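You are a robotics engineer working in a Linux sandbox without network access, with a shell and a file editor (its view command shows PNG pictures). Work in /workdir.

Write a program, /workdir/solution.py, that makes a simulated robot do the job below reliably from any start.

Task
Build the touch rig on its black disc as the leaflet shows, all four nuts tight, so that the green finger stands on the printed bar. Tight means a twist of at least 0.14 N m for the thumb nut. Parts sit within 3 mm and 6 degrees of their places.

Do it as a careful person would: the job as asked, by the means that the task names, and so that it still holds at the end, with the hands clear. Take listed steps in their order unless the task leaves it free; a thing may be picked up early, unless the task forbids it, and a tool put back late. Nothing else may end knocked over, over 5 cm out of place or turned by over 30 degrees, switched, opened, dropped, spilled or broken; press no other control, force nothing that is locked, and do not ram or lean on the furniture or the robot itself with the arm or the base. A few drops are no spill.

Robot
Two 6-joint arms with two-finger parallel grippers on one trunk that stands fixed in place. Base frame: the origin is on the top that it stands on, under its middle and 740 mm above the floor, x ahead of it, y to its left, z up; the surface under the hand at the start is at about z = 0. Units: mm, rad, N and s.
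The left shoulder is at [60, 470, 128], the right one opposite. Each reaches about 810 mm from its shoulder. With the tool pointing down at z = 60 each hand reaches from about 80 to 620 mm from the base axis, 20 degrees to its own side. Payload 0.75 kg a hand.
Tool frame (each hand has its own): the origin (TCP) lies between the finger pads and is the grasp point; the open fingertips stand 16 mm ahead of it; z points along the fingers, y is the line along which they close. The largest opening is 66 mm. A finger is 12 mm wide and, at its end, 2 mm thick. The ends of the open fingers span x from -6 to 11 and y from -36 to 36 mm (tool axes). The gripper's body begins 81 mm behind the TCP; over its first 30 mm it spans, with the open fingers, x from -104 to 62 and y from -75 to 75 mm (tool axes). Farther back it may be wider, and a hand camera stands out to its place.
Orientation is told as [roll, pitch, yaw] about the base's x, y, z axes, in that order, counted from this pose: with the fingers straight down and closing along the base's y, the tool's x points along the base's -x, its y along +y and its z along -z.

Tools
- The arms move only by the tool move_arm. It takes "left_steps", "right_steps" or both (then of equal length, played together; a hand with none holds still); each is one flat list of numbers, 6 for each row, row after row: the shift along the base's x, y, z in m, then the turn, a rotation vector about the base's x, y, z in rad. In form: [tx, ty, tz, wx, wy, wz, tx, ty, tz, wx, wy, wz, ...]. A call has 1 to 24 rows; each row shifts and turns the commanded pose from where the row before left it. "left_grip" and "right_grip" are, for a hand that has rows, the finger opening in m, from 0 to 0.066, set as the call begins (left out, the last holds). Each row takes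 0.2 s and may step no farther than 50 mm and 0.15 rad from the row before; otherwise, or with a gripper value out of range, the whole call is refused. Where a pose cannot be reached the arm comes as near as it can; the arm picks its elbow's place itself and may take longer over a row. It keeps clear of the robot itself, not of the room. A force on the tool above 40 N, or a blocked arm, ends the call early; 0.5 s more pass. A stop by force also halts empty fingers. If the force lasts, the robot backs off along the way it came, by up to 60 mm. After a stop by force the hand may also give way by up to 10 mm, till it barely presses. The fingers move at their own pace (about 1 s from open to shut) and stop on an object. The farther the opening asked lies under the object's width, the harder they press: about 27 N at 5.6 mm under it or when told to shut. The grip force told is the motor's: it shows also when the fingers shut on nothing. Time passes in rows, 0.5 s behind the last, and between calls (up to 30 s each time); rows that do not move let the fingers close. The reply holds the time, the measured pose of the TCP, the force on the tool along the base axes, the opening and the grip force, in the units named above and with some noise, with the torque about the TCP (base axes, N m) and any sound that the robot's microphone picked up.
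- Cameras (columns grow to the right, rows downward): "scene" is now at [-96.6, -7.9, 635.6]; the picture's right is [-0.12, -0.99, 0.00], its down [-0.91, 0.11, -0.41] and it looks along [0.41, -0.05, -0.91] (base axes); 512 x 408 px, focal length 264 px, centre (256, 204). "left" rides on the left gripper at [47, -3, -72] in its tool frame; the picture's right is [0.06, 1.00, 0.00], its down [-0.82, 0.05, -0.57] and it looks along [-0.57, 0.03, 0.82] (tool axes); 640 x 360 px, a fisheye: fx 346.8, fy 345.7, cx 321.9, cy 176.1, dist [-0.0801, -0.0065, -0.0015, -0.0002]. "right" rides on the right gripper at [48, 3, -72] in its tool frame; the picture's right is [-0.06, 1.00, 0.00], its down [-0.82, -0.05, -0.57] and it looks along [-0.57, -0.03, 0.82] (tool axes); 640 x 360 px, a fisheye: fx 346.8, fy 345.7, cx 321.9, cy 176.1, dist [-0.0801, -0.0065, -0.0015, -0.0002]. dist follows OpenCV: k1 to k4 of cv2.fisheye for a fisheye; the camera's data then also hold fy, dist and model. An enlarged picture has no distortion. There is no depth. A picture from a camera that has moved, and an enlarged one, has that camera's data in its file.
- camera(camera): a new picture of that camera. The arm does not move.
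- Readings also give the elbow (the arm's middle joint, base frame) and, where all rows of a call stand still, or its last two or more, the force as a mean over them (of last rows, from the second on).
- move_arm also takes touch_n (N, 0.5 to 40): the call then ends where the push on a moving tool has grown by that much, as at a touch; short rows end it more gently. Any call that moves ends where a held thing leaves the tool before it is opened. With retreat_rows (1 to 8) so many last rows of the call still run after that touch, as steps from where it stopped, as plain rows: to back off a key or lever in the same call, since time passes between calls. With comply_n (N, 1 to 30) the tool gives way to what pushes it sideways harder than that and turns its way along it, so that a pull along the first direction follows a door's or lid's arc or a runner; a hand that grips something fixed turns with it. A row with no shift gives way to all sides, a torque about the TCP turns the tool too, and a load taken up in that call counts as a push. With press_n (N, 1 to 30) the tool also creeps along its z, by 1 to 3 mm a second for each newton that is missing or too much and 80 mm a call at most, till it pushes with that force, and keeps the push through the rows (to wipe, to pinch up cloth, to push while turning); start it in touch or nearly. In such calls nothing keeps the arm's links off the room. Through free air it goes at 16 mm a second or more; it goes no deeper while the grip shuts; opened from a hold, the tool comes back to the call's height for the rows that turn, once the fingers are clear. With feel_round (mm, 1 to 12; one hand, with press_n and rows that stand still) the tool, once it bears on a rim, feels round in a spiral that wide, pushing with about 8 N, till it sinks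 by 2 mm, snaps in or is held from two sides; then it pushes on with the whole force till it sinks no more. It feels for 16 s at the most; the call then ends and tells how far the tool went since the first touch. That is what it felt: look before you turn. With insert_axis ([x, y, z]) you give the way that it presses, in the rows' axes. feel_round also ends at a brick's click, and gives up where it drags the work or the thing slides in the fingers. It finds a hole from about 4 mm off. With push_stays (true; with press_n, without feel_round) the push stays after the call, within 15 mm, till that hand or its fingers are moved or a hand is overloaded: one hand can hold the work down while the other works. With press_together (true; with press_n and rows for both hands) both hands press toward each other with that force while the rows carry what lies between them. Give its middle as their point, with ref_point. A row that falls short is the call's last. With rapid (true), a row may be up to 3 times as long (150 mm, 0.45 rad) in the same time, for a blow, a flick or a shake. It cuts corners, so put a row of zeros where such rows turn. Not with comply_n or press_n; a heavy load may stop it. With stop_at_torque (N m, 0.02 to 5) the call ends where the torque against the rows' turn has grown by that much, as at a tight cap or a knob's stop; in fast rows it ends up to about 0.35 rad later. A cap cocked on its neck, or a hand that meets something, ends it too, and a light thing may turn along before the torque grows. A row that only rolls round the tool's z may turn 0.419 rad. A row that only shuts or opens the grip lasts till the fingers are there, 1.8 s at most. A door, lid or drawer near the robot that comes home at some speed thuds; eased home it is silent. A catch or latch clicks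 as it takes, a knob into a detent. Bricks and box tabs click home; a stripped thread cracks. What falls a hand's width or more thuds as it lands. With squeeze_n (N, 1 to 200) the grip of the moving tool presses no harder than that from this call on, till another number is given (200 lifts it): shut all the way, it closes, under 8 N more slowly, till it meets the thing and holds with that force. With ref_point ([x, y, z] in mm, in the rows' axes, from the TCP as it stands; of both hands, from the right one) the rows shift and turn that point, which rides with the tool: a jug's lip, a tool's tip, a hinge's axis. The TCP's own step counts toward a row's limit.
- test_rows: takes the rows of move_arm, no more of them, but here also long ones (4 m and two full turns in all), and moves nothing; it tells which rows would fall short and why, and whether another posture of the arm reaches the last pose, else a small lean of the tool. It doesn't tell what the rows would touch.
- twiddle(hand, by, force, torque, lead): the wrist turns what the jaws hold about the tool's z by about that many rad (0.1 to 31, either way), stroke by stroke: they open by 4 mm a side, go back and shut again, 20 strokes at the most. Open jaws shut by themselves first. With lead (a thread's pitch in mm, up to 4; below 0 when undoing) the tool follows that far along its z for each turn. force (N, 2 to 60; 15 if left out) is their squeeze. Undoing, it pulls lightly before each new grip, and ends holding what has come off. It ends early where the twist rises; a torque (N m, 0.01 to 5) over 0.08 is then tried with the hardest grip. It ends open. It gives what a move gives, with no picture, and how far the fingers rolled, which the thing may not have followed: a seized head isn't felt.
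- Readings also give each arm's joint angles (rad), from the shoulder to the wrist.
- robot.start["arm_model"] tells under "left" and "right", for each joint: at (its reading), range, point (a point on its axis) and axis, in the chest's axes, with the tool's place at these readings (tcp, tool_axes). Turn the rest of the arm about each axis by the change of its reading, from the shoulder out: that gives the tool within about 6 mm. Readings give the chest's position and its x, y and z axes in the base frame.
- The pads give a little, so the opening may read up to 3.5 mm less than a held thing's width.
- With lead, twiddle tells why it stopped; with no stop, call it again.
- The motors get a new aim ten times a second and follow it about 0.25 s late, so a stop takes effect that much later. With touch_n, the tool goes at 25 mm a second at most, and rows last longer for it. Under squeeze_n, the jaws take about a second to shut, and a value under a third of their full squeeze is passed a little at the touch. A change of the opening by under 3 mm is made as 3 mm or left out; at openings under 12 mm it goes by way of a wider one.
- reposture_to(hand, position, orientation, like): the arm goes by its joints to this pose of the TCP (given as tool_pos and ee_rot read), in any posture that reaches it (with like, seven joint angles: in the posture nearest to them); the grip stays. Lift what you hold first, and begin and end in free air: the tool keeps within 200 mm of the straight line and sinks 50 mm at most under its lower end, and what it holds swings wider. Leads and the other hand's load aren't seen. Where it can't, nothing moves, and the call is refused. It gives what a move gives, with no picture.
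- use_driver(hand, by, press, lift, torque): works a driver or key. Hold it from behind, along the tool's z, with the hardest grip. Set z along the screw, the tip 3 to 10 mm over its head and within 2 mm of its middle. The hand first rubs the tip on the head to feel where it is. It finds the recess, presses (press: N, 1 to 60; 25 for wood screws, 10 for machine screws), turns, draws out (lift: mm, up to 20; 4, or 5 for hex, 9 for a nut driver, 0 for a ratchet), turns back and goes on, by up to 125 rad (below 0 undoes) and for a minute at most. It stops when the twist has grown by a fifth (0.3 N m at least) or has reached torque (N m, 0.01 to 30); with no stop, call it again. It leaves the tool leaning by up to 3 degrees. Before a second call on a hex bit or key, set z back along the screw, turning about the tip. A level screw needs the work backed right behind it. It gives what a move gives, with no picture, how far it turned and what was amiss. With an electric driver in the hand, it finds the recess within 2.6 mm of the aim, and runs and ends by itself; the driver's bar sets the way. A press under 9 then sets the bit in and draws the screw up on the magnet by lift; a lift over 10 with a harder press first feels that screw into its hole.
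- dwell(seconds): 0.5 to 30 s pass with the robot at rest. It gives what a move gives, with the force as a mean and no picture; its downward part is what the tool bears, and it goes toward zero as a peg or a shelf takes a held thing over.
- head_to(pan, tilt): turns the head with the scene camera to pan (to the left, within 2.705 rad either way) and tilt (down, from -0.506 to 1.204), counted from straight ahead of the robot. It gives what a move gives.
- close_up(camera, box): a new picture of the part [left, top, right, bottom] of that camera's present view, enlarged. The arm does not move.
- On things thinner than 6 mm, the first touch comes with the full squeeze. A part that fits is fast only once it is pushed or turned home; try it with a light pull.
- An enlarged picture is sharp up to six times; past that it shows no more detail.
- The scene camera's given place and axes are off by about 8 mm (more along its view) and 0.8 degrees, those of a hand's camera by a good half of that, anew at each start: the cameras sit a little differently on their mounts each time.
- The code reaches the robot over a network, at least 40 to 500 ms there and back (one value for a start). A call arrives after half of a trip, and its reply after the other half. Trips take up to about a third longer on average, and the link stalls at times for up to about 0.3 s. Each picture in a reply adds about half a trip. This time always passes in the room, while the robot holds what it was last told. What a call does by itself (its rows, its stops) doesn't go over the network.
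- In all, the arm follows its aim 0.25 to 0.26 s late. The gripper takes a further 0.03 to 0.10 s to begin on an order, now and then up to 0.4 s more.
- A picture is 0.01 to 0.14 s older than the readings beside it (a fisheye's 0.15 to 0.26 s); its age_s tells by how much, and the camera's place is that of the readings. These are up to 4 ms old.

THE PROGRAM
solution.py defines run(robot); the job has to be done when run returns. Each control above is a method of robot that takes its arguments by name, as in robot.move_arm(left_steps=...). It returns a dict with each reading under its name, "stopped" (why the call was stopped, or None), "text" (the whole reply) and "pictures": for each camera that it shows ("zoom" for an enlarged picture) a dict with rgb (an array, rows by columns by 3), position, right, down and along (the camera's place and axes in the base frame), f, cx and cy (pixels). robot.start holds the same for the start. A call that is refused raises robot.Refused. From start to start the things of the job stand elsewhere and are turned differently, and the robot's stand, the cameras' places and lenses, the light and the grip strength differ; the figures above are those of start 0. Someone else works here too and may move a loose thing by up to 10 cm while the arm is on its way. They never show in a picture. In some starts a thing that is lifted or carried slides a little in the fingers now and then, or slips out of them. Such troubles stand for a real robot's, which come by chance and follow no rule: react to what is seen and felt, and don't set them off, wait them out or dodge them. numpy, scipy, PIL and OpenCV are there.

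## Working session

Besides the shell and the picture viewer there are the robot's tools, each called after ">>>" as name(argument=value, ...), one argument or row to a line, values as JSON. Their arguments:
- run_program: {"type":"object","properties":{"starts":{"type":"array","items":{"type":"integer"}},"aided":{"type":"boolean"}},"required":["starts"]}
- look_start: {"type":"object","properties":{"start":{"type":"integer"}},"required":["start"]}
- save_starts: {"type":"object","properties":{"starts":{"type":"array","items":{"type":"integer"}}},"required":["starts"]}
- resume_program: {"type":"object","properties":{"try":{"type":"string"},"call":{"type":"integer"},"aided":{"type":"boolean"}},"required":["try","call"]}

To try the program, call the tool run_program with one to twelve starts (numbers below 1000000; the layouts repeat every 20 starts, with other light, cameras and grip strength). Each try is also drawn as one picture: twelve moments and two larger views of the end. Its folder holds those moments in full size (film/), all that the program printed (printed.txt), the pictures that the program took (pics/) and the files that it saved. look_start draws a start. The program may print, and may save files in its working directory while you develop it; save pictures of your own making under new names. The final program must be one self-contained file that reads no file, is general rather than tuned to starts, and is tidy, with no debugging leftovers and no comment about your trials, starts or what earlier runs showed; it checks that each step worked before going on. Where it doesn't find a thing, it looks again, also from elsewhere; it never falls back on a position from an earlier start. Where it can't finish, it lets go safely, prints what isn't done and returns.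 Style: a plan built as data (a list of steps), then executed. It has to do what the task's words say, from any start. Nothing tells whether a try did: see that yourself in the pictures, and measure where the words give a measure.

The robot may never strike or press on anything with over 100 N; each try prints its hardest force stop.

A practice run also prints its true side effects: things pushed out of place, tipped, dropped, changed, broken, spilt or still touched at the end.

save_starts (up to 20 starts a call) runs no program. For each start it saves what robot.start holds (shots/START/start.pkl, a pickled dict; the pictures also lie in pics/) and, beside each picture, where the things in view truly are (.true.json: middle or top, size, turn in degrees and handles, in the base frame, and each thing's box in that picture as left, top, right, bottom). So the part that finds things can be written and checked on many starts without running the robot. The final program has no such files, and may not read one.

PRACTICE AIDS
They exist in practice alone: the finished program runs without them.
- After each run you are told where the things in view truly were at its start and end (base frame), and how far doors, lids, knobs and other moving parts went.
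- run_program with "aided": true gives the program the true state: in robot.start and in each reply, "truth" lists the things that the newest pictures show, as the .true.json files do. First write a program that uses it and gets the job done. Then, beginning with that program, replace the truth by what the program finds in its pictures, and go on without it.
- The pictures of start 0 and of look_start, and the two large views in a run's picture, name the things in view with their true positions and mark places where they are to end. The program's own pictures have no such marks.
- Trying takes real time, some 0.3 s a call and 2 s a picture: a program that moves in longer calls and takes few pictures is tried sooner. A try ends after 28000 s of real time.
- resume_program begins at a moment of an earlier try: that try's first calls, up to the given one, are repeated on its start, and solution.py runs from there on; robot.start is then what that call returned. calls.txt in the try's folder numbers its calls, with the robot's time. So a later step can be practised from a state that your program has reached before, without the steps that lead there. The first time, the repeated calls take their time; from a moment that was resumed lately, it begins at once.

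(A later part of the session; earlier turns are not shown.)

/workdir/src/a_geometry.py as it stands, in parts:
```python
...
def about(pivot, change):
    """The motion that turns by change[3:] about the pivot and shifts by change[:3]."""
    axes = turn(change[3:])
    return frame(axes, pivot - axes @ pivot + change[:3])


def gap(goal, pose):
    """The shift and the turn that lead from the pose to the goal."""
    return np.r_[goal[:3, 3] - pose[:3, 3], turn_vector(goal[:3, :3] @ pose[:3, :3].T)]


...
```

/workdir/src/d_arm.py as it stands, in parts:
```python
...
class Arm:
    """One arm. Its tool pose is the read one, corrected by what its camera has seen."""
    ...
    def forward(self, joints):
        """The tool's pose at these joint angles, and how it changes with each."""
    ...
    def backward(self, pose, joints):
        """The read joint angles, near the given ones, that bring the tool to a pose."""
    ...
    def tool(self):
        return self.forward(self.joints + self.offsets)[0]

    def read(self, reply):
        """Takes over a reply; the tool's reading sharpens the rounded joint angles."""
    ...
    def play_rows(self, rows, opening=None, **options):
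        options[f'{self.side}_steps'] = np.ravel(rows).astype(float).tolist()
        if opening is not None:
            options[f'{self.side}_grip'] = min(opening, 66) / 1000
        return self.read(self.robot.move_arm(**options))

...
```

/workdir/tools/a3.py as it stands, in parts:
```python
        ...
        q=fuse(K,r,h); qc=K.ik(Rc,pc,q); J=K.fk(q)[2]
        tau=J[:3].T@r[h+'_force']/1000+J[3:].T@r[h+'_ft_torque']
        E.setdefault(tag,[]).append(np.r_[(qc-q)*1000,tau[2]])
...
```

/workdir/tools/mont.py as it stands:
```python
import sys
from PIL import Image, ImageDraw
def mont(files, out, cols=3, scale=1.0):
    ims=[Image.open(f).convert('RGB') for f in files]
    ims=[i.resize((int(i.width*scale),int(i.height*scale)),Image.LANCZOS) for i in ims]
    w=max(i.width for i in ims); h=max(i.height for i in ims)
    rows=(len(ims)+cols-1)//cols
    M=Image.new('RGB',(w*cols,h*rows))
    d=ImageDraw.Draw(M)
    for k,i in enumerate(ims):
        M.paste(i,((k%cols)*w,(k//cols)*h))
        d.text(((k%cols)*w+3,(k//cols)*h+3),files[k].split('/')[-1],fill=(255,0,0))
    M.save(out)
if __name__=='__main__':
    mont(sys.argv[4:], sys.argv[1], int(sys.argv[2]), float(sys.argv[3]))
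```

```bash
cd /workdir; cat runs/014_start0/notes.txt; ls runs/014_start0 | tr '\n' ' '; python3 tools/mont.py /tmp/m.png 4 0.6 $(ls runs/014_start0/o*.jpg | sed -n 2,13p)
```

```text
0 0s survey disc support=0.85 at=[217.5 -51.5 -0.58] yaw=4.61
0 0s survey tray A support=0.76 at=[191.8 236.5 -4.6] yaw=3.88
0 0s survey tray B support=0.76 at=[96.6 -251.6 -1.25] yaw=-1.00
2 7s fingers support=0.74 mount=[40.7 2.15 -66.7]
4 12s fingers support=0.92 mount=[50.7 0.06 -78.4]
4 12s STEP 0 spacer cpu=4.84
7 19s look disc support=0.94 n=4 d=[7.4 -3.2 -2.47] r=[2.72 -1.29 -3.2] sd=[0.25 0.25 0.10]
9 24s look tray A support=0.96 n=4 d=[12.0 -9.6 1.26] r=[-0.02 -0.05 -1.49] sd=[0.72 0.68 0.25]
13 30s look tray A support=0.96 n=1 d=[1.75 1.02 0.50] r=[-0.03 0.50 0.39] sd=[0.11 0.15 0.14]
13 30s match spacer support=0.98 d=[-0.02 -0.05 0.01] r=[-0.00 -0.00 -0.00]
24 41s grip opening=13.90 off=[0.44 0.03 0.08]
25 41s look tray A support=0.88 n=1 d=[0.14 -0.07 0.17] r=[-0.06 0.28 0.09] sd=[0.07 0.15 0.13]
25 41s match spacer support=1.00 d=[-0.28 0.02 -0.15] r=[-0.00 -0.80 -0.00]
25 41s held at=[1.15 0.04 18.9] up=[1.23 0.12 -57.3]
28 47s look disc support=0.97 n=1 d=[-1.97 -1.05 -1.93] r=[0.46 -0.57 0.24] sd=[0.10 0.09 0.08]
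28 47s match spacer support=0.98 d=[0.22 0.00 -0.21] r=[-0.00 0.20 0.00]
28 47s miss d=[-3.4 -4.1 51.7] r=[0.11 0.22 0.41] F=[5.1 -18.7 3.4]
33 52s look disc support=1.00 n=1 d=[0.06 0.03 0.86] r=[-0.02 -0.08 0.09] sd=[0.08 0.07 0.07]
33 52s match spacer support=0.97 d=[0.07 0.00 -0.21] r=[-0.01 -0.20 -0.00]
33 52s miss d=[0.29 0.08 41.1] r=[-0.05 -0.38 -0.19] F=[5.3 -15.1 -4.2]
41 60s before d=[-0.03 -0.07 35.7] F=[8.8 -23.3 2.70]
42 62s after d=[-0.03 0.55 25.1] F=[13.4 -32.5 2.80]
43 62s look disc support=0.96 n=1 d=[-0.22 0.15 0.20] r=[-0.04 0.03 -0.02] sd=[0.05 0.05 0.06]
43 62s match spacer support=1.00 d=[0.14 -0.03 -0.19] r=[0.00 0.11 0.00]
43 62s miss d=[-0.41 0.63 25.5] r=[0.10 -0.05 -0.05] F=[13.4 -32.5 2.80]
44 64s down d=[-0.31 0.67 8.3] F=[9.7 -28.9 5.3]
45 65s down d=[-0.63 0.40 -0.69] F=[9.3 -25.1 9.6]
46 65s look disc support=0.95 n=1 d=[0.25 0.10 0.15] r=[-0.05 -0.03 0.05] sd=[0.02 0.02 0.05]
46 65s match spacer support=1.00 d=[-0.02 -0.02 -0.06] r=[-0.00 -0.41 0.00]
46 65s miss d=[-0.31 0.48 -0.49] r=[-0.36 -0.53 0.15] F=[9.3 -25.1 9.6]
49 68s look disc support=0.94 n=1 d=[-0.18 0.10 -0.15] r=[0.03 0.01 -0.00] sd=[0.03 0.03 0.05]
49 68s match spacer support=0.95 d=[-0.19 0.71 0.00] r=[-0.00 -0.00 0.00]
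49 68s placed spacer d=[-0.19 0.71 0.00] r=[-0.00 -0.00 0.00]
49 68s STEP 1 spacer cpu=10.41
53 75s look tray A support=0.90 n=1 d=[-0.19 2.77 -1.43] r=[0.01 0.26 0.17] sd=[0.10 0.15 0.14]
53 75s match spacer support=0.96 d=[-0.03 0.00 0.00] r=[-0.00 -0.00 0.00]
64 86s grip opening=13.90 off=[-0.23 0.60 -0.09]
65 86s look tray A support=0.87 n=1 d=[0.25 -0.08 0.04] r=[-0.04 0.05 0.14] sd=[0.07 0.13 0.21]
65 86s match spacer support=1.00 d=[-0.59 -0.67 -0.16] r=[-0.00 -0.91 -0.00]
65 86s held at=[1.81 0.07 19.0] up=[0.67 -0.13 -57.3]
68 92s look disc support=0.97 n=1 d=[-0.91 0.25 0.23] r=[0.24 -0.29 0.05] sd=[0.09 0.09 0.08]
68 92s match spacer support=0.98 d=[0.18 0.01 -0.15] r=[0.02 0.02 0.00]
68 92s miss d=[-2.31 -1.49 54.9] r=[-0.39 -0.18 -0.22] F=[1.80 -5.0 5.7]
70 93s look disc support=0.98 n=1 d=[0.12 -0.25 0.15] r=[-0.10 -0.03 0.02] sd=[0.07 0.08 0.06]
70 93s match spacer support=0.99 d=[0.05 0.00 -0.18] r=[0.01 -0.12 -0.00]
70 93s miss d=[-0.65 -0.30 40.4] r=[0.15 -0.14 0.05] F=[0.80 -4.4 6.3]
71 95s before d=[-0.12 -0.45 37.2] F=[1.10 -5.4 6.1]
72 96s after d=[0.16 0.78 26.9] F=[0.20 -4.6 7.1]
73 96s look disc support=0.96 n=1 d=[0.21 -0.08 0.02] r=[-0.06 0.05 0.10] sd=[0.05 0.07 0.06]
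73 96s match spacer support=1.00 d=[0.07 0.00 -0.14] r=[0.01 -0.13 0.00]
73 96s miss d=[0.30 0.67 27.0] r=[0.12 0.46 0.04] F=[0.20 -4.6 7.1]
74 98s down d=[0.29 0.69 12.2] F=[1.50 -5.2 6.7]
75 100s down d=[0.47 0.42 -0.69] F=[1.50 -6.5 11.2]
76 100s look disc support=0.93 n=1 d=[-0.03 0.16 0.31] r=[0.04 0.02 0.03] sd=[0.03 0.02 0.05]
76 100s match spacer support=1.00 d=[0.02 -0.02 -0.03] r=[-0.01 -0.22 0.00]
76 100s miss d=[0.44 0.57 -0.36] r=[0.13 0.21 0.16] F=[1.50 -6.5 11.2]
79 103s look disc support=0.91 n=1 d=[-0.19 0.01 -0.33] r=[0.00 0.02 -0.02] sd=[0.03 0.03 0.05]
79 103s match spacer support=0.83 d=[1.08 0.91 0.00] r=[0.00 0.00 0.00]
79 103s placed spacer d=[1.08 0.91 0.00] r=[0.00 0.00 0.00]
calls.txt film film.png log.pkl notes.txt o0000.jpg o0002.jpg o0004.jpg o0007.jpg o0009.jpg o0013.jpg o0025.jpg o0028.jpg o0033.jpg o0043.jpg o0046.jpg o0049.jpg o0053.jpg o0065.jpg o0068.jpg o0070.jpg o0073.jpg o0076.jpg o0079.jpg pics printed.txt solution.py 
```

View /tmp/m.png

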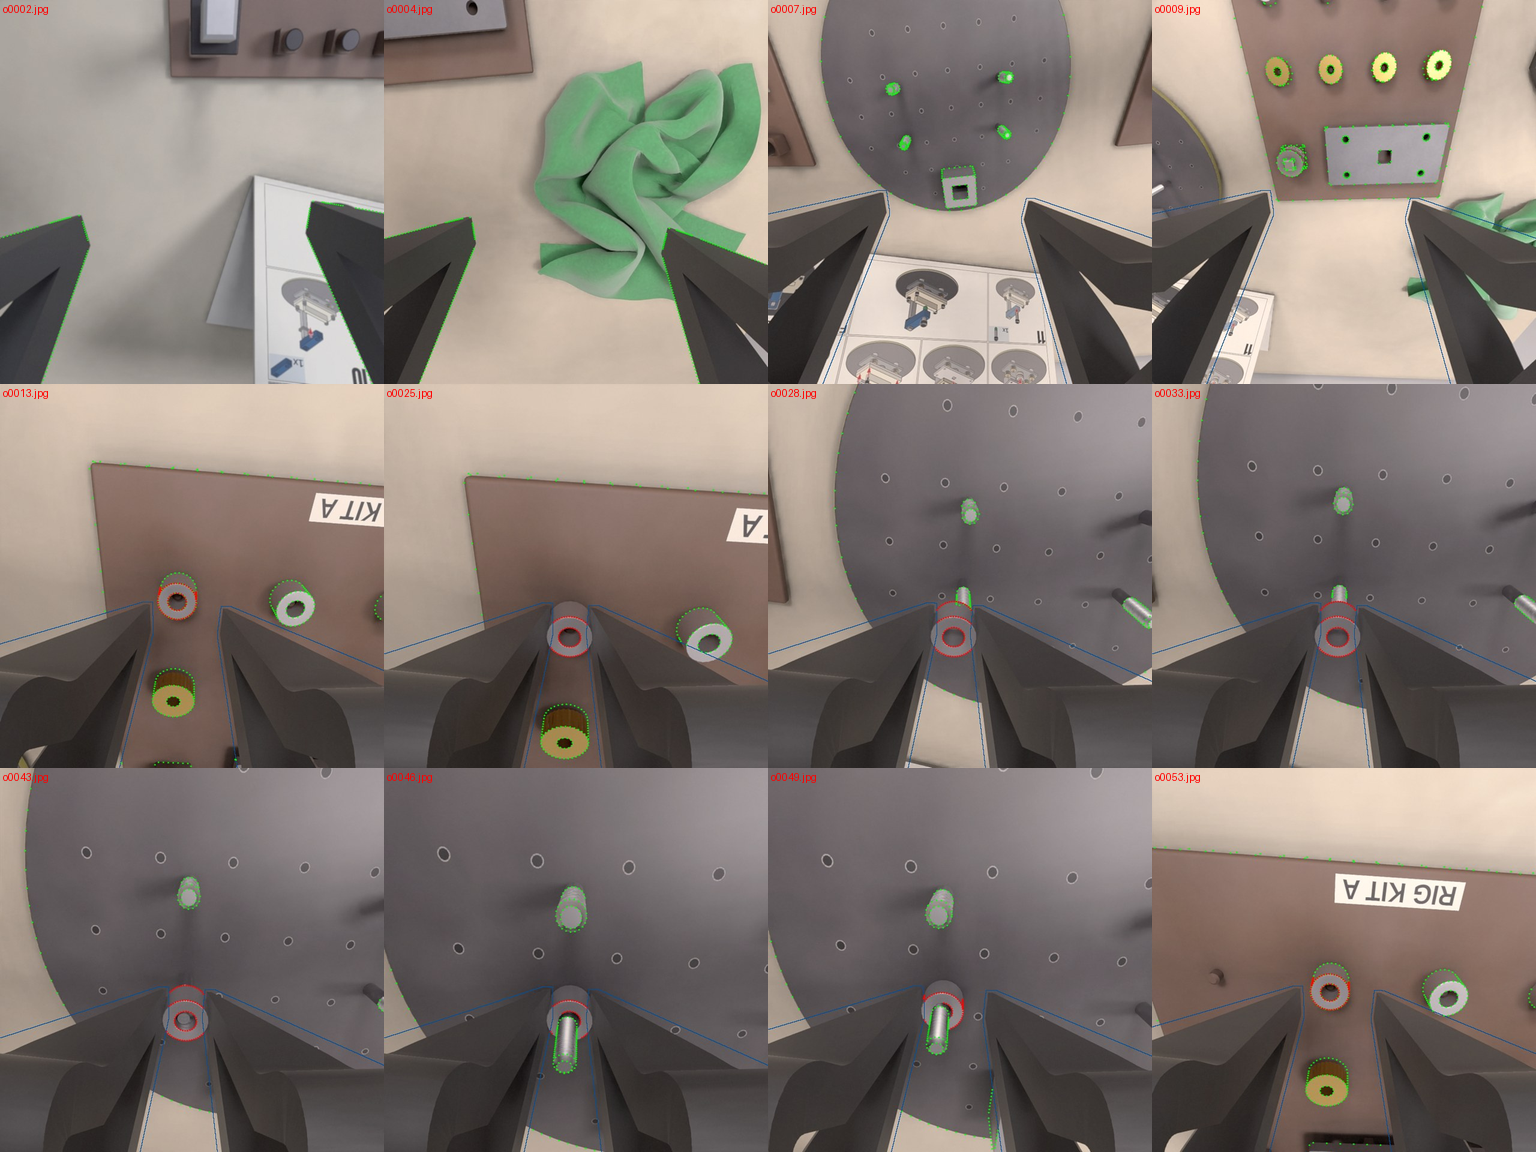

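```bash
cd /workdir && cat > tools/lib.py <<'EOF'
import pickle,os,sys,glob,time
def note(*a,**k): pass
exec(''.join(open(f).read() for f in sorted(glob.glob('/workdir/src/[a-y]_*.py'))))
np.set_printoptions(precision=1,suppress=True,linewidth=220)
def load(run):
    L=pickle.load(open('/workdir/runs/%s/log.pkl'%run,'rb'))
    class R: start=L['start']
    return L,R
def fm(v,f='%5.1f'): return ' '.join(f%x for x in v)
EOF
cat > tools/mv.py <<'EOF'
exec(open('/workdir/tools/lib.py').read())
L,R=load(sys.argv[1]); h=sys.argv[2]; a=Arm(R,h); C=a.tool.copy(); lo,hi=int(sys.argv[3]),int(sys.argv[4])
for c in L['calls']:
    if c[0] not in('move_arm','twiddle'): continue
    q0=a.joints; T0=a.tool; a.read(c[3]); rows=np.reshape(c[2].get(h+'_steps',[]),(-1,6))
    for r in rows: C=about(C[:3,3],r*np.repeat([1000,1],3))@C
    if lo<=c[1]<=hi and (len(rows) or c[0]=='twiddle'):
        qc=a.backward(C,a.joints); J=a.forward(a.joints)[1]; tau=J.T@np.r_[a.force/1000,c[3][h+'_ft_torque']]
        print('%3d %2d'%(c[1],len(rows)),'cmd',fm(rows.sum(0)[:3]*1000,'%6.1f'),'got',fm(gap(a.tool,T0)[:3],'%6.1f'),'| dq',fm((a.joints-q0)[[0,1,2,4]]*1e3,'%4.0f'),'| lead',fm((qc-a.joints)[[0,1,2,4]]*1e3,'%4.0f'),'| tau',fm(tau[[0,1,2,4]]))
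EOF
python3 tools/mv.py 014_start0 left 5 80
```

```text
  6 19 cmd  -41.0 -392.6  -21.9 got  -39.8 -393.5  -44.6 | dq  725 1201 -1555  383 | lead   -1  -31    4   -4 | tau  -0.3  -2.4  -5.5  -6.0
  8 13 cmd  -71.2  249.3    7.2 got  -73.4  250.1   30.2 | dq  -69 -1099 1513 -491 | lead  -11   14   11  -14 | tau   0.3  -1.0  -3.4  -1.2
 10  9 cmd -102.5  -62.4 -117.3 got -101.4  -63.4 -113.4 | dq  368  280   98 -370 | lead  -12   27    8  -19 | tau  -0.1  -1.9  -2.5  -0.3
 12  2 cmd   -0.4    0.6  -20.4 got   -0.9    2.0  -20.0 | dq   -1   39   29  -55 | lead  -15   34    2  -20 | tau   0.1  -1.7  -2.3  -0.3
 14  2 cmd   -1.3   -1.2  -12.7 got   -0.1   -1.2  -12.4 | dq    1   32    9  -36 | lead   -8   34    2  -22 | tau  -0.0  -1.9  -2.2  -0.2
 15  1 cmd   -1.0   -4.1    3.0 got   -2.5   -1.1   -0.7 | dq   10    2    0   -7 | lead  -12   29   -7  -18 | tau  -0.5  -0.5  -0.0   0.4
 16  1 cmd    1.4   -2.5    6.0 got    0.8   -0.1   -0.1 | dq    0    0   -0   -0 | lead  -17   15  -11  -14 | tau  -0.2   1.4   1.2   0.0
 17  2 cmd    0.7    3.5  -17.7 got    0.6   -1.1   -6.9 | dq   -7   17    5  -24 | lead  -15   39    0  -27 | tau   0.4  -1.9  -1.8   0.0
 18  1 cmd    0.1   -0.3   -2.9 got    1.5   -1.3   -3.0 | dq   -1    6    4  -18 | lead  -13   39   -0  -22 | tau  -0.3  -2.2  -2.7  -0.4
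 19  1 cmd   -1.1    0.6    0.4 got   -1.3    1.6   -0.8 | dq    5   -1    4    0 | lead  -16   38   -4  -18 | tau  -0.6  -1.3  -2.2  -0.5
 20  1 cmd    0.1   -2.7    1.9 got   -1.2    0.1   -0.4 | dq   -1    1    1   -1 | lead  -16   37  -14  -13 | tau   0.2   0.5   3.6   1.7
 21  1 cmd    1.2   -1.2    2.6 got    1.4    0.6   -0.0 | dq   -1    1   -1    4 | lead  -16   32  -18  -12 | tau   0.1   1.1   4.1   1.8
 22  1 cmd   -0.3   -1.4    2.3 got    0.3   -0.6    1.0 | dq   -1   -0   -4    5 | lead  -15   28  -16  -15 | tau  -0.0   1.7   4.4   1.7
 23  1 cmd   -0.5   -0.8    1.0 got   -0.4   -0.3    0.2 | dq   -0    0   -1    0 | lead  -14   25  -16  -18 | tau  -0.1   1.2   2.3   1.1
 24  1 cmd    0.0    0.0    0.0 got   -0.5   -0.5    0.1 | dq   -0    0   -1   -1 | lead  -14   24  -15  -17 | tau   0.3   0.7   1.8   1.0
 26  4 cmd   -0.2   -0.7   18.6 got    0.4    0.8    9.7 | dq    1  -16  -19   48 | lead  -15   -0  -16   -9 | tau  -0.4   2.7   2.4  -0.0
 27 16 cmd  169.9 -218.9   48.2 got  168.1 -224.5   48.0 | dq -295  861 -1641  770 | lead   -8   20  -54   21 | tau   0.3  -2.5  -3.8  -3.5
 29  2 cmd    3.4    4.4   -9.8 got    1.3    3.9  -18.3 | dq   -5  -32  123  -83 | lead  -10   -4  -35   15 | tau   0.1  -4.5  -7.5  -6.4
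 30  2 cmd    2.1    0.0    9.4 got    3.8    0.7    7.0 | dq   -6   -4  -15   13 | lead   -6  -12  -27    7 | tau   0.5   4.1   3.9   2.3
 31  1 cmd   -1.9   -0.3    1.5 got    0.8    0.0   -2.0 | dq   -0   -8   22  -19 | lead   -2  -14  -34   17 | tau  -0.6  -3.1  -6.8  -6.5
 32  1 cmd   -2.8   -0.7    4.1 got   -2.4   -0.2    1.5 | dq    4   -6    7   -2 | lead   -3   -9  -53   31 | tau  -0.3   1.2  -2.1  -3.5
 34  1 cmd   -0.1    1.6  -14.5 got   -1.3    1.3   -4.7 | dq    0   -0   17   -7 | lead   -5    7  -51   26 | tau  -0.0  -0.3  -1.5  -1.8
 35  1 cmd    1.1   -1.4    1.7 got    0.1    0.2    1.2 | dq   -0   -1   -2    3 | lead   -7   14  -66   29 | tau   0.5   2.2   2.9   2.2
 36  1 cmd    1.1   -1.6    0.4 got    1.6   -4.2   11.8 | dq   -1   -2  -34   10 | lead   -8   23  -46   20 | tau   0.4   4.6   6.7   5.4
 37  2 cmd   -0.5    2.7  -11.3 got   -0.5    2.4  -10.1 | dq   -2    3   28  -14 | lead   -6   25  -47   22 | tau  -0.1  -2.8  -3.9  -2.9
 38  1 cmd    0.1   -0.7    0.3 got    0.3   -0.4    0.7 | dq   -0   -1    0   -2 | lead   -4   31  -57   28 | tau   0.7   4.8   7.1   5.6
 39  1 cmd   -0.2    0.4   -1.5 got    0.7    0.1    0.2 | dq    0   11  -23   17 | lead   -3   25  -39   16 | tau   0.2   3.1   5.2   4.5
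 40  1 cmd   -0.8   -0.3    5.6 got    0.9    0.3   -3.9 | dq   -0    2    9   -9 | lead   -0    3  -30   13 | tau  -0.4  -1.3  -1.9  -1.4
 41  1 cmd   -2.1    0.0    1.8 got   -1.9   -0.1   -0.5 | dq    3    0    1    1 | lead   -1   -4  -23   10 | tau  -0.8  -2.9  -5.3  -4.8
 42  2 cmd    0.2    0.3   -5.7 got   -0.1    0.8  -10.7 | dq    0  -11   57  -48 | lead   -3   -4  -39   25 | tau  -1.8  -3.8  -7.7  -6.7
 44  4 cmd    0.0    1.4  -27.7 got    0.1    0.3  -17.1 | dq   -0   -3   62  -64 | lead   -3   18  -46   33 | tau  -0.4  -5.5  -8.1  -5.8
 45  3 cmd    0.6   -0.8  -13.5 got   -0.3   -0.1   -9.0 | dq    0    1   29  -33 | lead   -4   23  -42   22 | tau  -0.8  -7.7  -8.6  -4.9
 47  1 cmd    0.0    0.0    0.0 got   -0.4    0.3   -1.6 | dq    1   -1    7   -5 | lead   -4   24  -49   28 | tau  -0.1  -3.1  -3.4  -1.9
 48  4 cmd    0.2   -0.5   35.6 got   -1.9    3.4   12.7 | dq    1  -12  -20   47 | lead   -5   -6  -66   34 | tau  -0.1   4.2   2.9   0.7
 50 16 cmd -174.1  267.3   11.4 got -170.7  260.5   47.0 | dq  311 -1061 1489 -477 | lead  -11   34    9  -24 | tau  -0.2  -1.4  -1.9  -0.1
 52  5 cmd   -2.5    4.0  -40.3 got   -3.1    4.0  -40.7 | dq    0   91   59 -115 | lead  -14   37    5  -25 | tau   0.3  -1.8  -2.3  -0.2
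 54  2 cmd    1.3   -3.0   -9.4 got    0.0   -3.2   -9.8 | dq    0   33    2  -34 | lead  -14   35    6  -27 | tau   0.2  -1.6  -2.0  -0.1
 55  3 cmd    1.0    0.3  -11.3 got    1.8    0.6  -11.1 | dq   -1   25   17  -43 | lead  -14   37    3  -28 | tau  -0.4  -1.5  -2.0  -0.2
 56  1 cmd   -0.6   -0.5   -0.4 got   -0.0   -0.1   -1.1 | dq    1    1    3   -7 | lead  -14   38    0  -24 | tau   0.0  -1.5  -1.8  -0.1
 57  1 cmd   -0.5   -2.3    1.6 got   -1.1    0.1   -0.0 | dq    1   -0    0    0 | lead  -15   37   -6  -22 | tau   0.1   0.2   1.8   0.9
 58  1 cmd    0.2   -0.5    0.5 got   -0.8   -0.0    0.0 | dq   -1   -0    0   -0 | lead  -16   37   -9  -19 | tau   0.0   0.3   1.8   0.7
 59  1 cmd    0.9   -0.5    0.5 got    0.5    0.4    0.1 | dq   -2    1   -1    4 | lead  -15   36  -10  -21 | tau   0.5   0.8   2.7   0.9
 60  1 cmd    0.4   -1.2    1.4 got    1.2   -0.0    0.1 | dq   -1   -0   -0   -0 | lead  -13   33  -11  -23 | tau  -0.3   1.0   2.4   1.0
 61  1 cmd   -0.5   -1.0    0.8 got   -0.1   -0.3    0.2 | dq    1   -0   -1   -0 | lead  -13   32  -12  -24 | tau  -0.3   0.8   1.9   0.7
 62  1 cmd   -0.4   -0.7    0.4 got   -1.5   -0.9    0.2 | dq    3    1   -1   -2 | lead  -16   31  -12  -22 | tau   0.0   0.3   0.7   0.6
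 63  1 cmd    0.8    0.0    0.8 got    0.7   -0.2    0.2 | dq   -2   -0   -0    0 | lead  -16   28  -12  -21 | tau   0.4   0.8   1.2   0.4
 64  1 cmd    0.0    0.0    0.0 got    0.5   -0.3    0.1 | dq    2    0   -1    0 | lead  -18   28  -11  -21 | tau  -0.3   0.1   1.8   0.8
 66  4 cmd   -0.3   -1.0   19.1 got   -0.5    0.5   12.9 | dq   -1  -30  -19   55 | lead  -17    8  -13  -15 | tau   0.2   2.6   2.6   0.0
 67 13 cmd  130.1 -184.8   35.4 got  129.1 -190.3   46.5 | dq -269  532 -962  417 | lead   -9   32  -19    7 | tau  -0.2  -2.7  -2.8  -0.7
 69  2 cmd    2.1    1.6  -13.8 got    1.7    1.2  -14.9 | dq   -4   20   18  -26 | lead  -11   28  -16    3 | tau   0.2  -3.0  -2.7  -0.5
 71  1 cmd    0.5    0.3   -2.8 got    0.6   -0.2   -3.1 | dq   -2    4    4   -8 | lead  -12   26  -12    1 | tau   0.2  -3.0  -3.0  -0.7
 72  3 cmd    0.1    1.0  -10.5 got    0.6    1.2  -10.3 | dq   -6   10   19  -25 | lead   -8   27  -15    4 | tau   0.5  -3.5  -3.0  -0.6
 74  4 cmd   -0.5    0.2  -15.3 got    0.1    0.0  -14.8 | dq    0   18   22  -40 | lead   -6   29  -16    5 | tau  -0.0  -3.4  -3.2  -0.8
 75  4 cmd   -0.1    0.1  -14.8 got    0.3   -0.3  -12.8 | dq   -0   17   15  -34 | lead   -6   31  -14    1 | tau   0.1  -5.7  -4.8  -0.9
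 77  1 cmd    0.0    0.0    0.0 got    0.6    0.5   -2.0 | dq    0    3    1   -2 | lead   -6   28  -15    3 | tau   0.1  -6.4  -5.9  -1.6
 78  4 cmd    0.7   -3.3   33.9 got   -1.2    3.3    8.4 | dq   -0   -6  -20   52 | lead   -6  -12  -34   16 | tau   0.2   4.3   2.9   0.1
```

```bash
cd /workdir && python3 tools/mv.py 014_start1 left 8 82 | cut -c1-118; python3 tools/mv.py 014_start2 left 8 52 | cut -c1-118
```

```text
  8 13 cmd  -43.0  248.1   -9.3 got  -43.1  248.7   -0.8 | dq -140 -848 1142 -258 | lead   -3   20   14  -16 | tau   0
 10  9 cmd -118.0  -60.9 -105.8 got -118.6  -60.3 -104.6 | dq  459  267   95 -362 | lead  -10   35   -1  -16 | tau  -0
 12  2 cmd    1.2    0.9  -19.3 got    0.4    1.8  -18.2 | dq   -3   39   25  -51 | lead  -14   40   -4  -20 | tau   0
 14  2 cmd   -2.0    3.0  -13.0 got   -1.0    2.3  -13.4 | dq    7   28   20  -39 | lead   -8   37   -2  -22 | tau  -0
 15  1 cmd   -1.3   -6.0    8.3 got   -1.6   -0.8   -0.7 | dq    7    1    1   -8 | lead  -11   15  -12  -16 | tau  -0
 16  1 cmd    0.3   -2.3    3.5 got   -0.6   -1.1    1.1 | dq    1    0   -5    4 | lead  -15    9  -15  -14 | tau   0
 17  2 cmd    1.5    3.8  -17.0 got    1.7   -3.4   -6.2 | dq   -4   14    8  -39 | lead  -14   36   -3  -14 | tau   0
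 18  1 cmd   -0.5    2.1   -3.4 got   -0.1    1.0   -2.9 | dq   -2    8    2   -2 | lead  -12   36   -1  -14 | tau   0
 19  1 cmd   -0.1    0.9   -0.4 got    0.3    0.5   -0.4 | dq    0    1    1    0 | lead  -10   35   -0  -13 | tau   0
 20  1 cmd   -0.5    0.2    1.1 got   -0.1    0.8   -0.3 | dq    0   -0    1    1 | lead   -8   31   -0  -13 | tau   0
 21  1 cmd    0.0    0.0    0.0 got   -0.0    0.3   -0.3 | dq    0    1   -0    1 | lead   -8   30   -0  -14 | tau  -0
 23  4 cmd   -0.3   -4.8   22.3 got   -0.5    3.6    9.9 | dq    3  -22  -12   53 | lead  -12    1  -16  -10 | tau  -0
 24 16 cmd  159.9 -207.9   36.3 got  157.4 -215.1   46.8 | dq -325  650 -1220  543 | lead  -10   27  -25   14 | tau  -
 26  2 cmd    4.4    2.9   -9.8 got    3.1    3.4  -12.3 | dq  -13    3   36  -32 | lead  -11   22  -25   11 | tau  -0
 27  1 cmd    2.1   -0.6    9.7 got    1.5    0.5   -0.3 | dq   -3    0    0    0 | lead   -9    5  -28   13 | tau   0
 28  1 cmd    0.4   -0.5    2.7 got    1.8    0.8    0.1 | dq   -0   -0   -0    2 | lead   -7    2  -30   13 | tau  -0
 29  1 cmd   -1.7   -1.2    2.2 got    0.1   -0.1    0.2 | dq   -0   -0   -0   -0 | lead   -4   -1  -32   12 | tau  -0
 31  1 cmd   -1.8    0.6   -4.1 got   -0.3   -0.0   -1.8 | dq    0   -1    7   -8 | lead   -3   -2  -21    6 | tau   0
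 32  1 cmd   -0.9   -0.5   -0.1 got   -2.2   -1.3   -1.2 | dq    1    1    3   -7 | lead   -3   -4  -23   10 | tau   0
 33  1 cmd    0.9   -0.1    1.4 got    0.6    0.2   -0.1 | dq    0   -1    2   -2 | lead   -3   -4  -28   14 | tau  -0
 34  1 cmd    0.5   -0.2    1.5 got   -0.1    0.2    0.3 | dq    0   -1    0    1 | lead   -3   -3  -32   17 | tau  -0
 35  1 cmd    0.4    0.2    0.5 got    0.8    0.1    0.2 | dq   -0    0   -1    1 | lead   -3   -3  -33   19 | tau  -0
 36  3 cmd   -1.3    3.0  -20.8 got   -0.8    0.7   -3.3 | dq    2   -0   12  -10 | lead   -5   21  -19    5 | tau  -0
 38  4 cmd    0.6    0.2   -7.9 got    0.0   -0.6   -6.0 | dq    0    5   12  -20 | lead   -7   23  -15    3 | tau  -0
 39  4 cmd    0.4    0.2   -6.0 got    0.2    0.5   -6.5 | dq   -1    3   16  -20 | lead   -6   24  -20    7 | tau  -0
 40  4 cmd    0.1    0.1   -6.5 got    0.2   -0.4   -5.5 | dq   -0    8    4  -11 | lead   -6   22  -13    1 | tau   0
 41  4 cmd    0.1    0.1   -5.5 got    0.1    0.4   -5.1 | dq   -0    1   15  -19 | lead   -6   26  -19    5 | tau   0
 42  4 cmd    0.0    0.1   -5.1 got    0.1    0.4   -4.8 | dq   -0    4    9  -13 | lead   -6   27  -20    5 | tau   0
 43  2 cmd    0.4   -1.7    1.6 got    0.1   -0.7   -2.0 | dq   -0    0    7  -12 | lead   -6   27  -33   17 | tau   0
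 44  2 cmd    0.2   -0.2    1.1 got   -0.1    0.5   -0.1 | dq   -0    1   -1    4 | lead   -5   27  -35   17 | tau   0
 46  1 cmd    0.0    0.0    0.0 got    0.3    0.4   -0.1 | dq   -0    0   -0    2 | lead   -5   26  -35   16 | tau  -0
 47  4 cmd    0.2   -0.7   39.7 got   -1.2    3.1   16.1 | dq    0  -12  -33   66 | lead   -5  -16  -39   15 | tau   0
 49 16 cmd -166.2  254.0    4.8 got -163.1  247.0   36.8 | dq  356 -923 1227 -351 | lead  -10   35   12  -33 | tau   0
 51  4 cmd   -1.9    3.3  -37.2 got   -2.0    1.5  -37.3 | dq    0   90   55 -121 | lead  -13   38   10  -30 | tau  -0
 53  2 cmd   -0.3    4.1  -11.8 got   -1.3    4.8  -12.8 | dq   12   23   29  -44 | lead  -17   37    8  -32 | tau  -0
 54  2 cmd    1.1    0.1  -10.8 got    0.9    1.6  -11.7 | dq   -3   25   23  -51 | lead  -21   42   -1  -25 | tau   0
 55  1 cmd    0.1   -2.5    1.2 got    0.3   -0.0   -0.7 | dq   -6    3    0   -2 | lead  -18   41  -10  -19 | tau  -0
 56  1 cmd   -0.2   -2.3    2.5 got   -0.1    0.8    0.2 | dq    0   -0   -1    5 | lead  -15   38  -17  -18 | tau  -0
 57  1 cmd   -0.1   -3.0    2.1 got    0.2   -2.9    2.0 | dq    2   -0   -9    5 | lead  -15   35  -14  -22 | tau  -0
 58  1 cmd    0.0    0.0    0.0 got   -0.0   -0.4    0.3 | dq    0    0   -1    1 | lead  -15   35  -13  -22 | tau   0
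 60  4 cmd   -0.3   -1.7   20.1 got   -0.3   -0.1   14.1 | dq    2  -31  -26   66 | lead  -17   11  -11  -22 | tau   0
 61 12 cmd  119.0 -176.5   35.6 got  116.7 -180.3   44.3 | dq -304  473 -833  349 | lead  -10   31  -17   -5 | tau   0
 63  2 cmd    3.3   -0.3  -12.6 got    4.6   -2.1  -11.4 | dq   -9   20    8  -33 | lead   -9   28   -8   -8 | tau   0
 64  1 cmd   -0.9    0.9    6.7 got   -0.0    0.8   -1.5 | dq   -1    1    4   -3 | lead   -6    7   -4   -7 | tau  -0
 66  1 cmd   -0.8    1.3   -9.3 got   -1.4    0.8   -3.9 | dq    0   -0   15  -18 | lead   -6   22   -9   -2 | tau   0
 67  1 cmd    0.9   -1.3    0.3 got    0.3    0.3   -0.4 | dq   -0   -0    2   -1 | lead   -5   27  -20    4 | tau  -0
 68  1 cmd    0.3   -0.2    0.5 got    0.4    2.0    0.3 | dq    1    1   -2   12 | lead   -6   29  -22   -2 | tau   0
 69  1 cmd    0.1   -2.2    0.3 got    0.2   -0.9   -0.5 | dq    0    4   -5    1 | lead   -6   27  -22   -8 | tau  -0
 70  1 cmd    0.0   -1.5    4.6 got   -0.7   -1.8    0.8 | dq    0    0   -3   -3 | lead   -7   16  -19   -9 | tau   0
 71  1 cmd    0.2    1.7    0.3 got    0.7   -1.0   -0.1 | dq   -0    0   -0   -5 | lead   -7   10  -11   -6 | tau  -0
 72  1 cmd   -0.1    1.1    0.6 got    0.1    0.0    0.0 | dq   -0    0   -0   -0 | lead   -7    8   -8   -4 | tau   0
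 73  1 cmd   -0.2    1.1    0.1 got   -0.1    0.4   -0.3 | dq    0   -0    1    0 | lead   -7    6   -7   -2 | tau  -0
 74  3 cmd   -0.3    1.6  -16.5 got    0.3    0.4   -3.6 | dq   -0    1   11  -17 | lead   -8   33   -4   -9 | tau  -0
 76  4 cmd   -0.5    0.3   -7.9 got   -0.2    1.3  -11.9 | dq   -0   16   17  -26 | lead   -7   27   -8   -5 | tau  -0
 77  4 cmd   -0.4    0.1  -11.9 got   -0.1    0.4  -11.3 | dq   -0   14   19  -35 | lead   -6   30  -12   -3 | tau   0
 78  3 cmd   -0.2    0.1  -11.0 got    0.2    0.3  -10.9 | dq   -0   16   14  -29 | lead   -5   31  -13   -3 | tau   0
 80  1 cmd    0.0    0.0    0.0 got   -0.4    0.9   -1.9 | dq   -0    1    6   -6 | lead   -5   30  -19    3 | tau  -0
 81  4 cmd    0.5   -2.5   34.2 got   -0.8    3.2   13.4 | dq    0  -19  -17   54 | lead   -5  -10  -30    9 | tau   0
  8 12 cmd  -35.3  236.5   -3.9 got  -37.1  236.3    5.6 | dq -151 -866 1197 -356 | lead   -7   17   16  -23 | tau   0
 10  9 cmd -100.3  -67.1 -110.3 got  -99.5  -65.6 -107.8 | dq  371  243  119 -375 | lead   -9   40   -4  -17 | tau  -0
 12  2 cmd   -0.4   -0.0  -20.8 got   -1.0   -0.3  -21.0 | dq   -0   51   17  -51 | lead  -13   41   -6  -16 | tau   0
 14  2 cmd    1.6   -4.2   -9.8 got    1.2   -3.8  -10.3 | dq    0   31    1  -34 | lead  -10   40   -9  -15 | tau  -0
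 15  3 cmd   -0.2    3.7  -13.0 got   -0.1    2.3  -12.3 | dq    0   26   16  -34 | lead   -9   40   -5  -18 | tau  -0
 16  1 cmd    0.5   -5.3    5.8 got    1.0   -1.6   -0.1 | dq   -0    1   -0   -8 | lead   -7   27  -13  -13 | tau  -0
 17  1 cmd   -0.7   -0.6    2.0 got   -0.3   -0.1    0.1 | dq    1   -0   -0    0 | lead   -7   23  -15   -9 | tau  -0
 18  1 cmd   -0.4   -0.2    1.1 got   -0.5    0.3    0.2 | dq    2   -0   -1    3 | lead   -8   22  -16   -8 | tau  -0
 19  1 cmd    0.1   -0.5    0.9 got   -0.0    0.2    0.5 | dq   -0   -0   -2    5 | lead   -8   20  -16  -11 | tau  -0
 20  1 cmd    0.1   -0.7    0.5 got    0.3   -0.5    0.5 | dq    0    0   -3    2 | lead   -9   19  -14  -16 | tau  -0
 21  1 cmd    0.0    0.0    0.0 got   -0.7   -0.3    0.3 | dq    0   -0   -1    1 | lead   -9   19  -12  -17 | tau   0
 23  4 cmd    0.0   -0.3   16.9 got   -0.3    1.5   10.3 | dq    0  -19  -18   52 | lead   -9    3  -16  -11 | tau  -0
 24 15 cmd  124.0 -211.2   37.8 got  123.0 -216.5   47.4 | dq -183  728 -1391  643 | lead   -7   28  -31    7 | tau   
 26  2 cmd    2.5    1.2   -4.7 got    2.9    1.0  -15.9 | dq   -9    1   52  -53 | lead   -7    3  -20    6 | tau  -0
 27  1 cmd    0.3    1.7    3.8 got    0.0    2.3   -4.2 | dq   -1   -5   23  -12 | lead   -6   -3  -36   21 | tau  -0
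 28  2 cmd   -0.1   -0.9    8.0 got   -0.3    2.1    1.1 | dq    0   -1   -1   13 | lead   -5   -7  -52   23 | tau   0
 29  1 cmd    0.4   -3.0    7.0 got    1.1   -2.8    9.0 | dq   -0   -1  -28   16 | lead   -3   -9  -40   10 | tau   0
 30  1 cmd   -0.6   -0.3   -2.1 got    0.5   -1.6   -1.9 | dq   -0   -7   19  -27 | lead   -2   -7  -44   21 | tau   0
 32  1 cmd   -1.4    3.2  -15.6 got   -0.6    1.5   -2.1 | dq    1   -1    9   -1 | lead   -1   12  -36   19 | tau  -0
 33  1 cmd    0.2   -1.3   -0.5 got   -0.1    0.5    0.0 | dq   -0    0   -1    3 | lead   -1   18  -44   16 | tau   0
 34  1 cmd   -0.0   -0.8   -2.2 got   -0.1   -0.1    0.2 | dq    0   -0   -0   -0 | lead   -1   23  -45   13 | tau   0
 35  1 cmd    0.0   -0.5   -2.5 got    0.1   -0.4    0.5 | dq   -0    0   -2    0 | lead   -0   27  -44   10 | tau   0
 36  1 cmd   -0.3    0.6   -4.0 got    0.0   -0.9   -1.6 | dq    0    3    0   -5 | lead   -1   29  -39   12 | tau  -0
 37  1 cmd   -0.2    1.1   -1.4 got    0.1   -0.4   -1.2 | dq    0    0    3   -5 | lead   -1   30  -40   20 | tau  -0
 38  1 cmd   -0.1    0.4    0.5 got   -0.4   -0.0   -0.2 | dq    1    0    0    0 | lead   -3   31  -44   25 | tau  -0
 39  1 cmd    0.2    0.8    0.0 got   -0.8    0.8   -0.4 | dq    0    1   -0    5 | lead   -5   31  -46   26 | tau   0
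 40  3 cmd    0.5    1.9  -10.7 got    0.6    1.0   -6.0 | dq   -2    2   17  -15 | lead   -5   32  -32   15 | tau  -0
 42  4 cmd    0.5    0.4  -10.4 got    0.4    0.4   -9.7 | dq   -1    4   25  -28 | lead   -3   31  -30   12 | tau  -0
 43  4 cmd   -0.7    0.0   -9.7 got   -0.2   -0.0  -10.0 | dq    3   12   11  -18 | lead   -4   25  -19    2 | tau  -0
 44  4 cmd   -0.1    0.1   -9.7 got    0.1    0.1  -11.3 | dq   -1    1   36  -45 | lead   -4   31  -35   20 | tau   0
 46  1 cmd    0.0    0.0    0.0 got   -0.8    1.4   -2.3 | dq    0    0    7   -2 | lead   -4   31  -43   21 | tau   0
 47  4 cmd    0.3   -1.1   36.4 got   -1.6    2.3   15.3 | dq    1   -0  -51   76 | lead   -5   -8  -40   14 | tau  -0
 49 15 cmd -126.9  258.3   11.4 got -124.0  254.1   42.7 | dq  174 -998 1395 -458 | lead   -8   46    7  -36 | tau  -0
 51  4 cmd   -1.4    1.3  -36.6 got   -1.0    1.1  -39.1 | dq    1   91   54 -122 | lead   -9   47   -4  -23 | tau  -0
```

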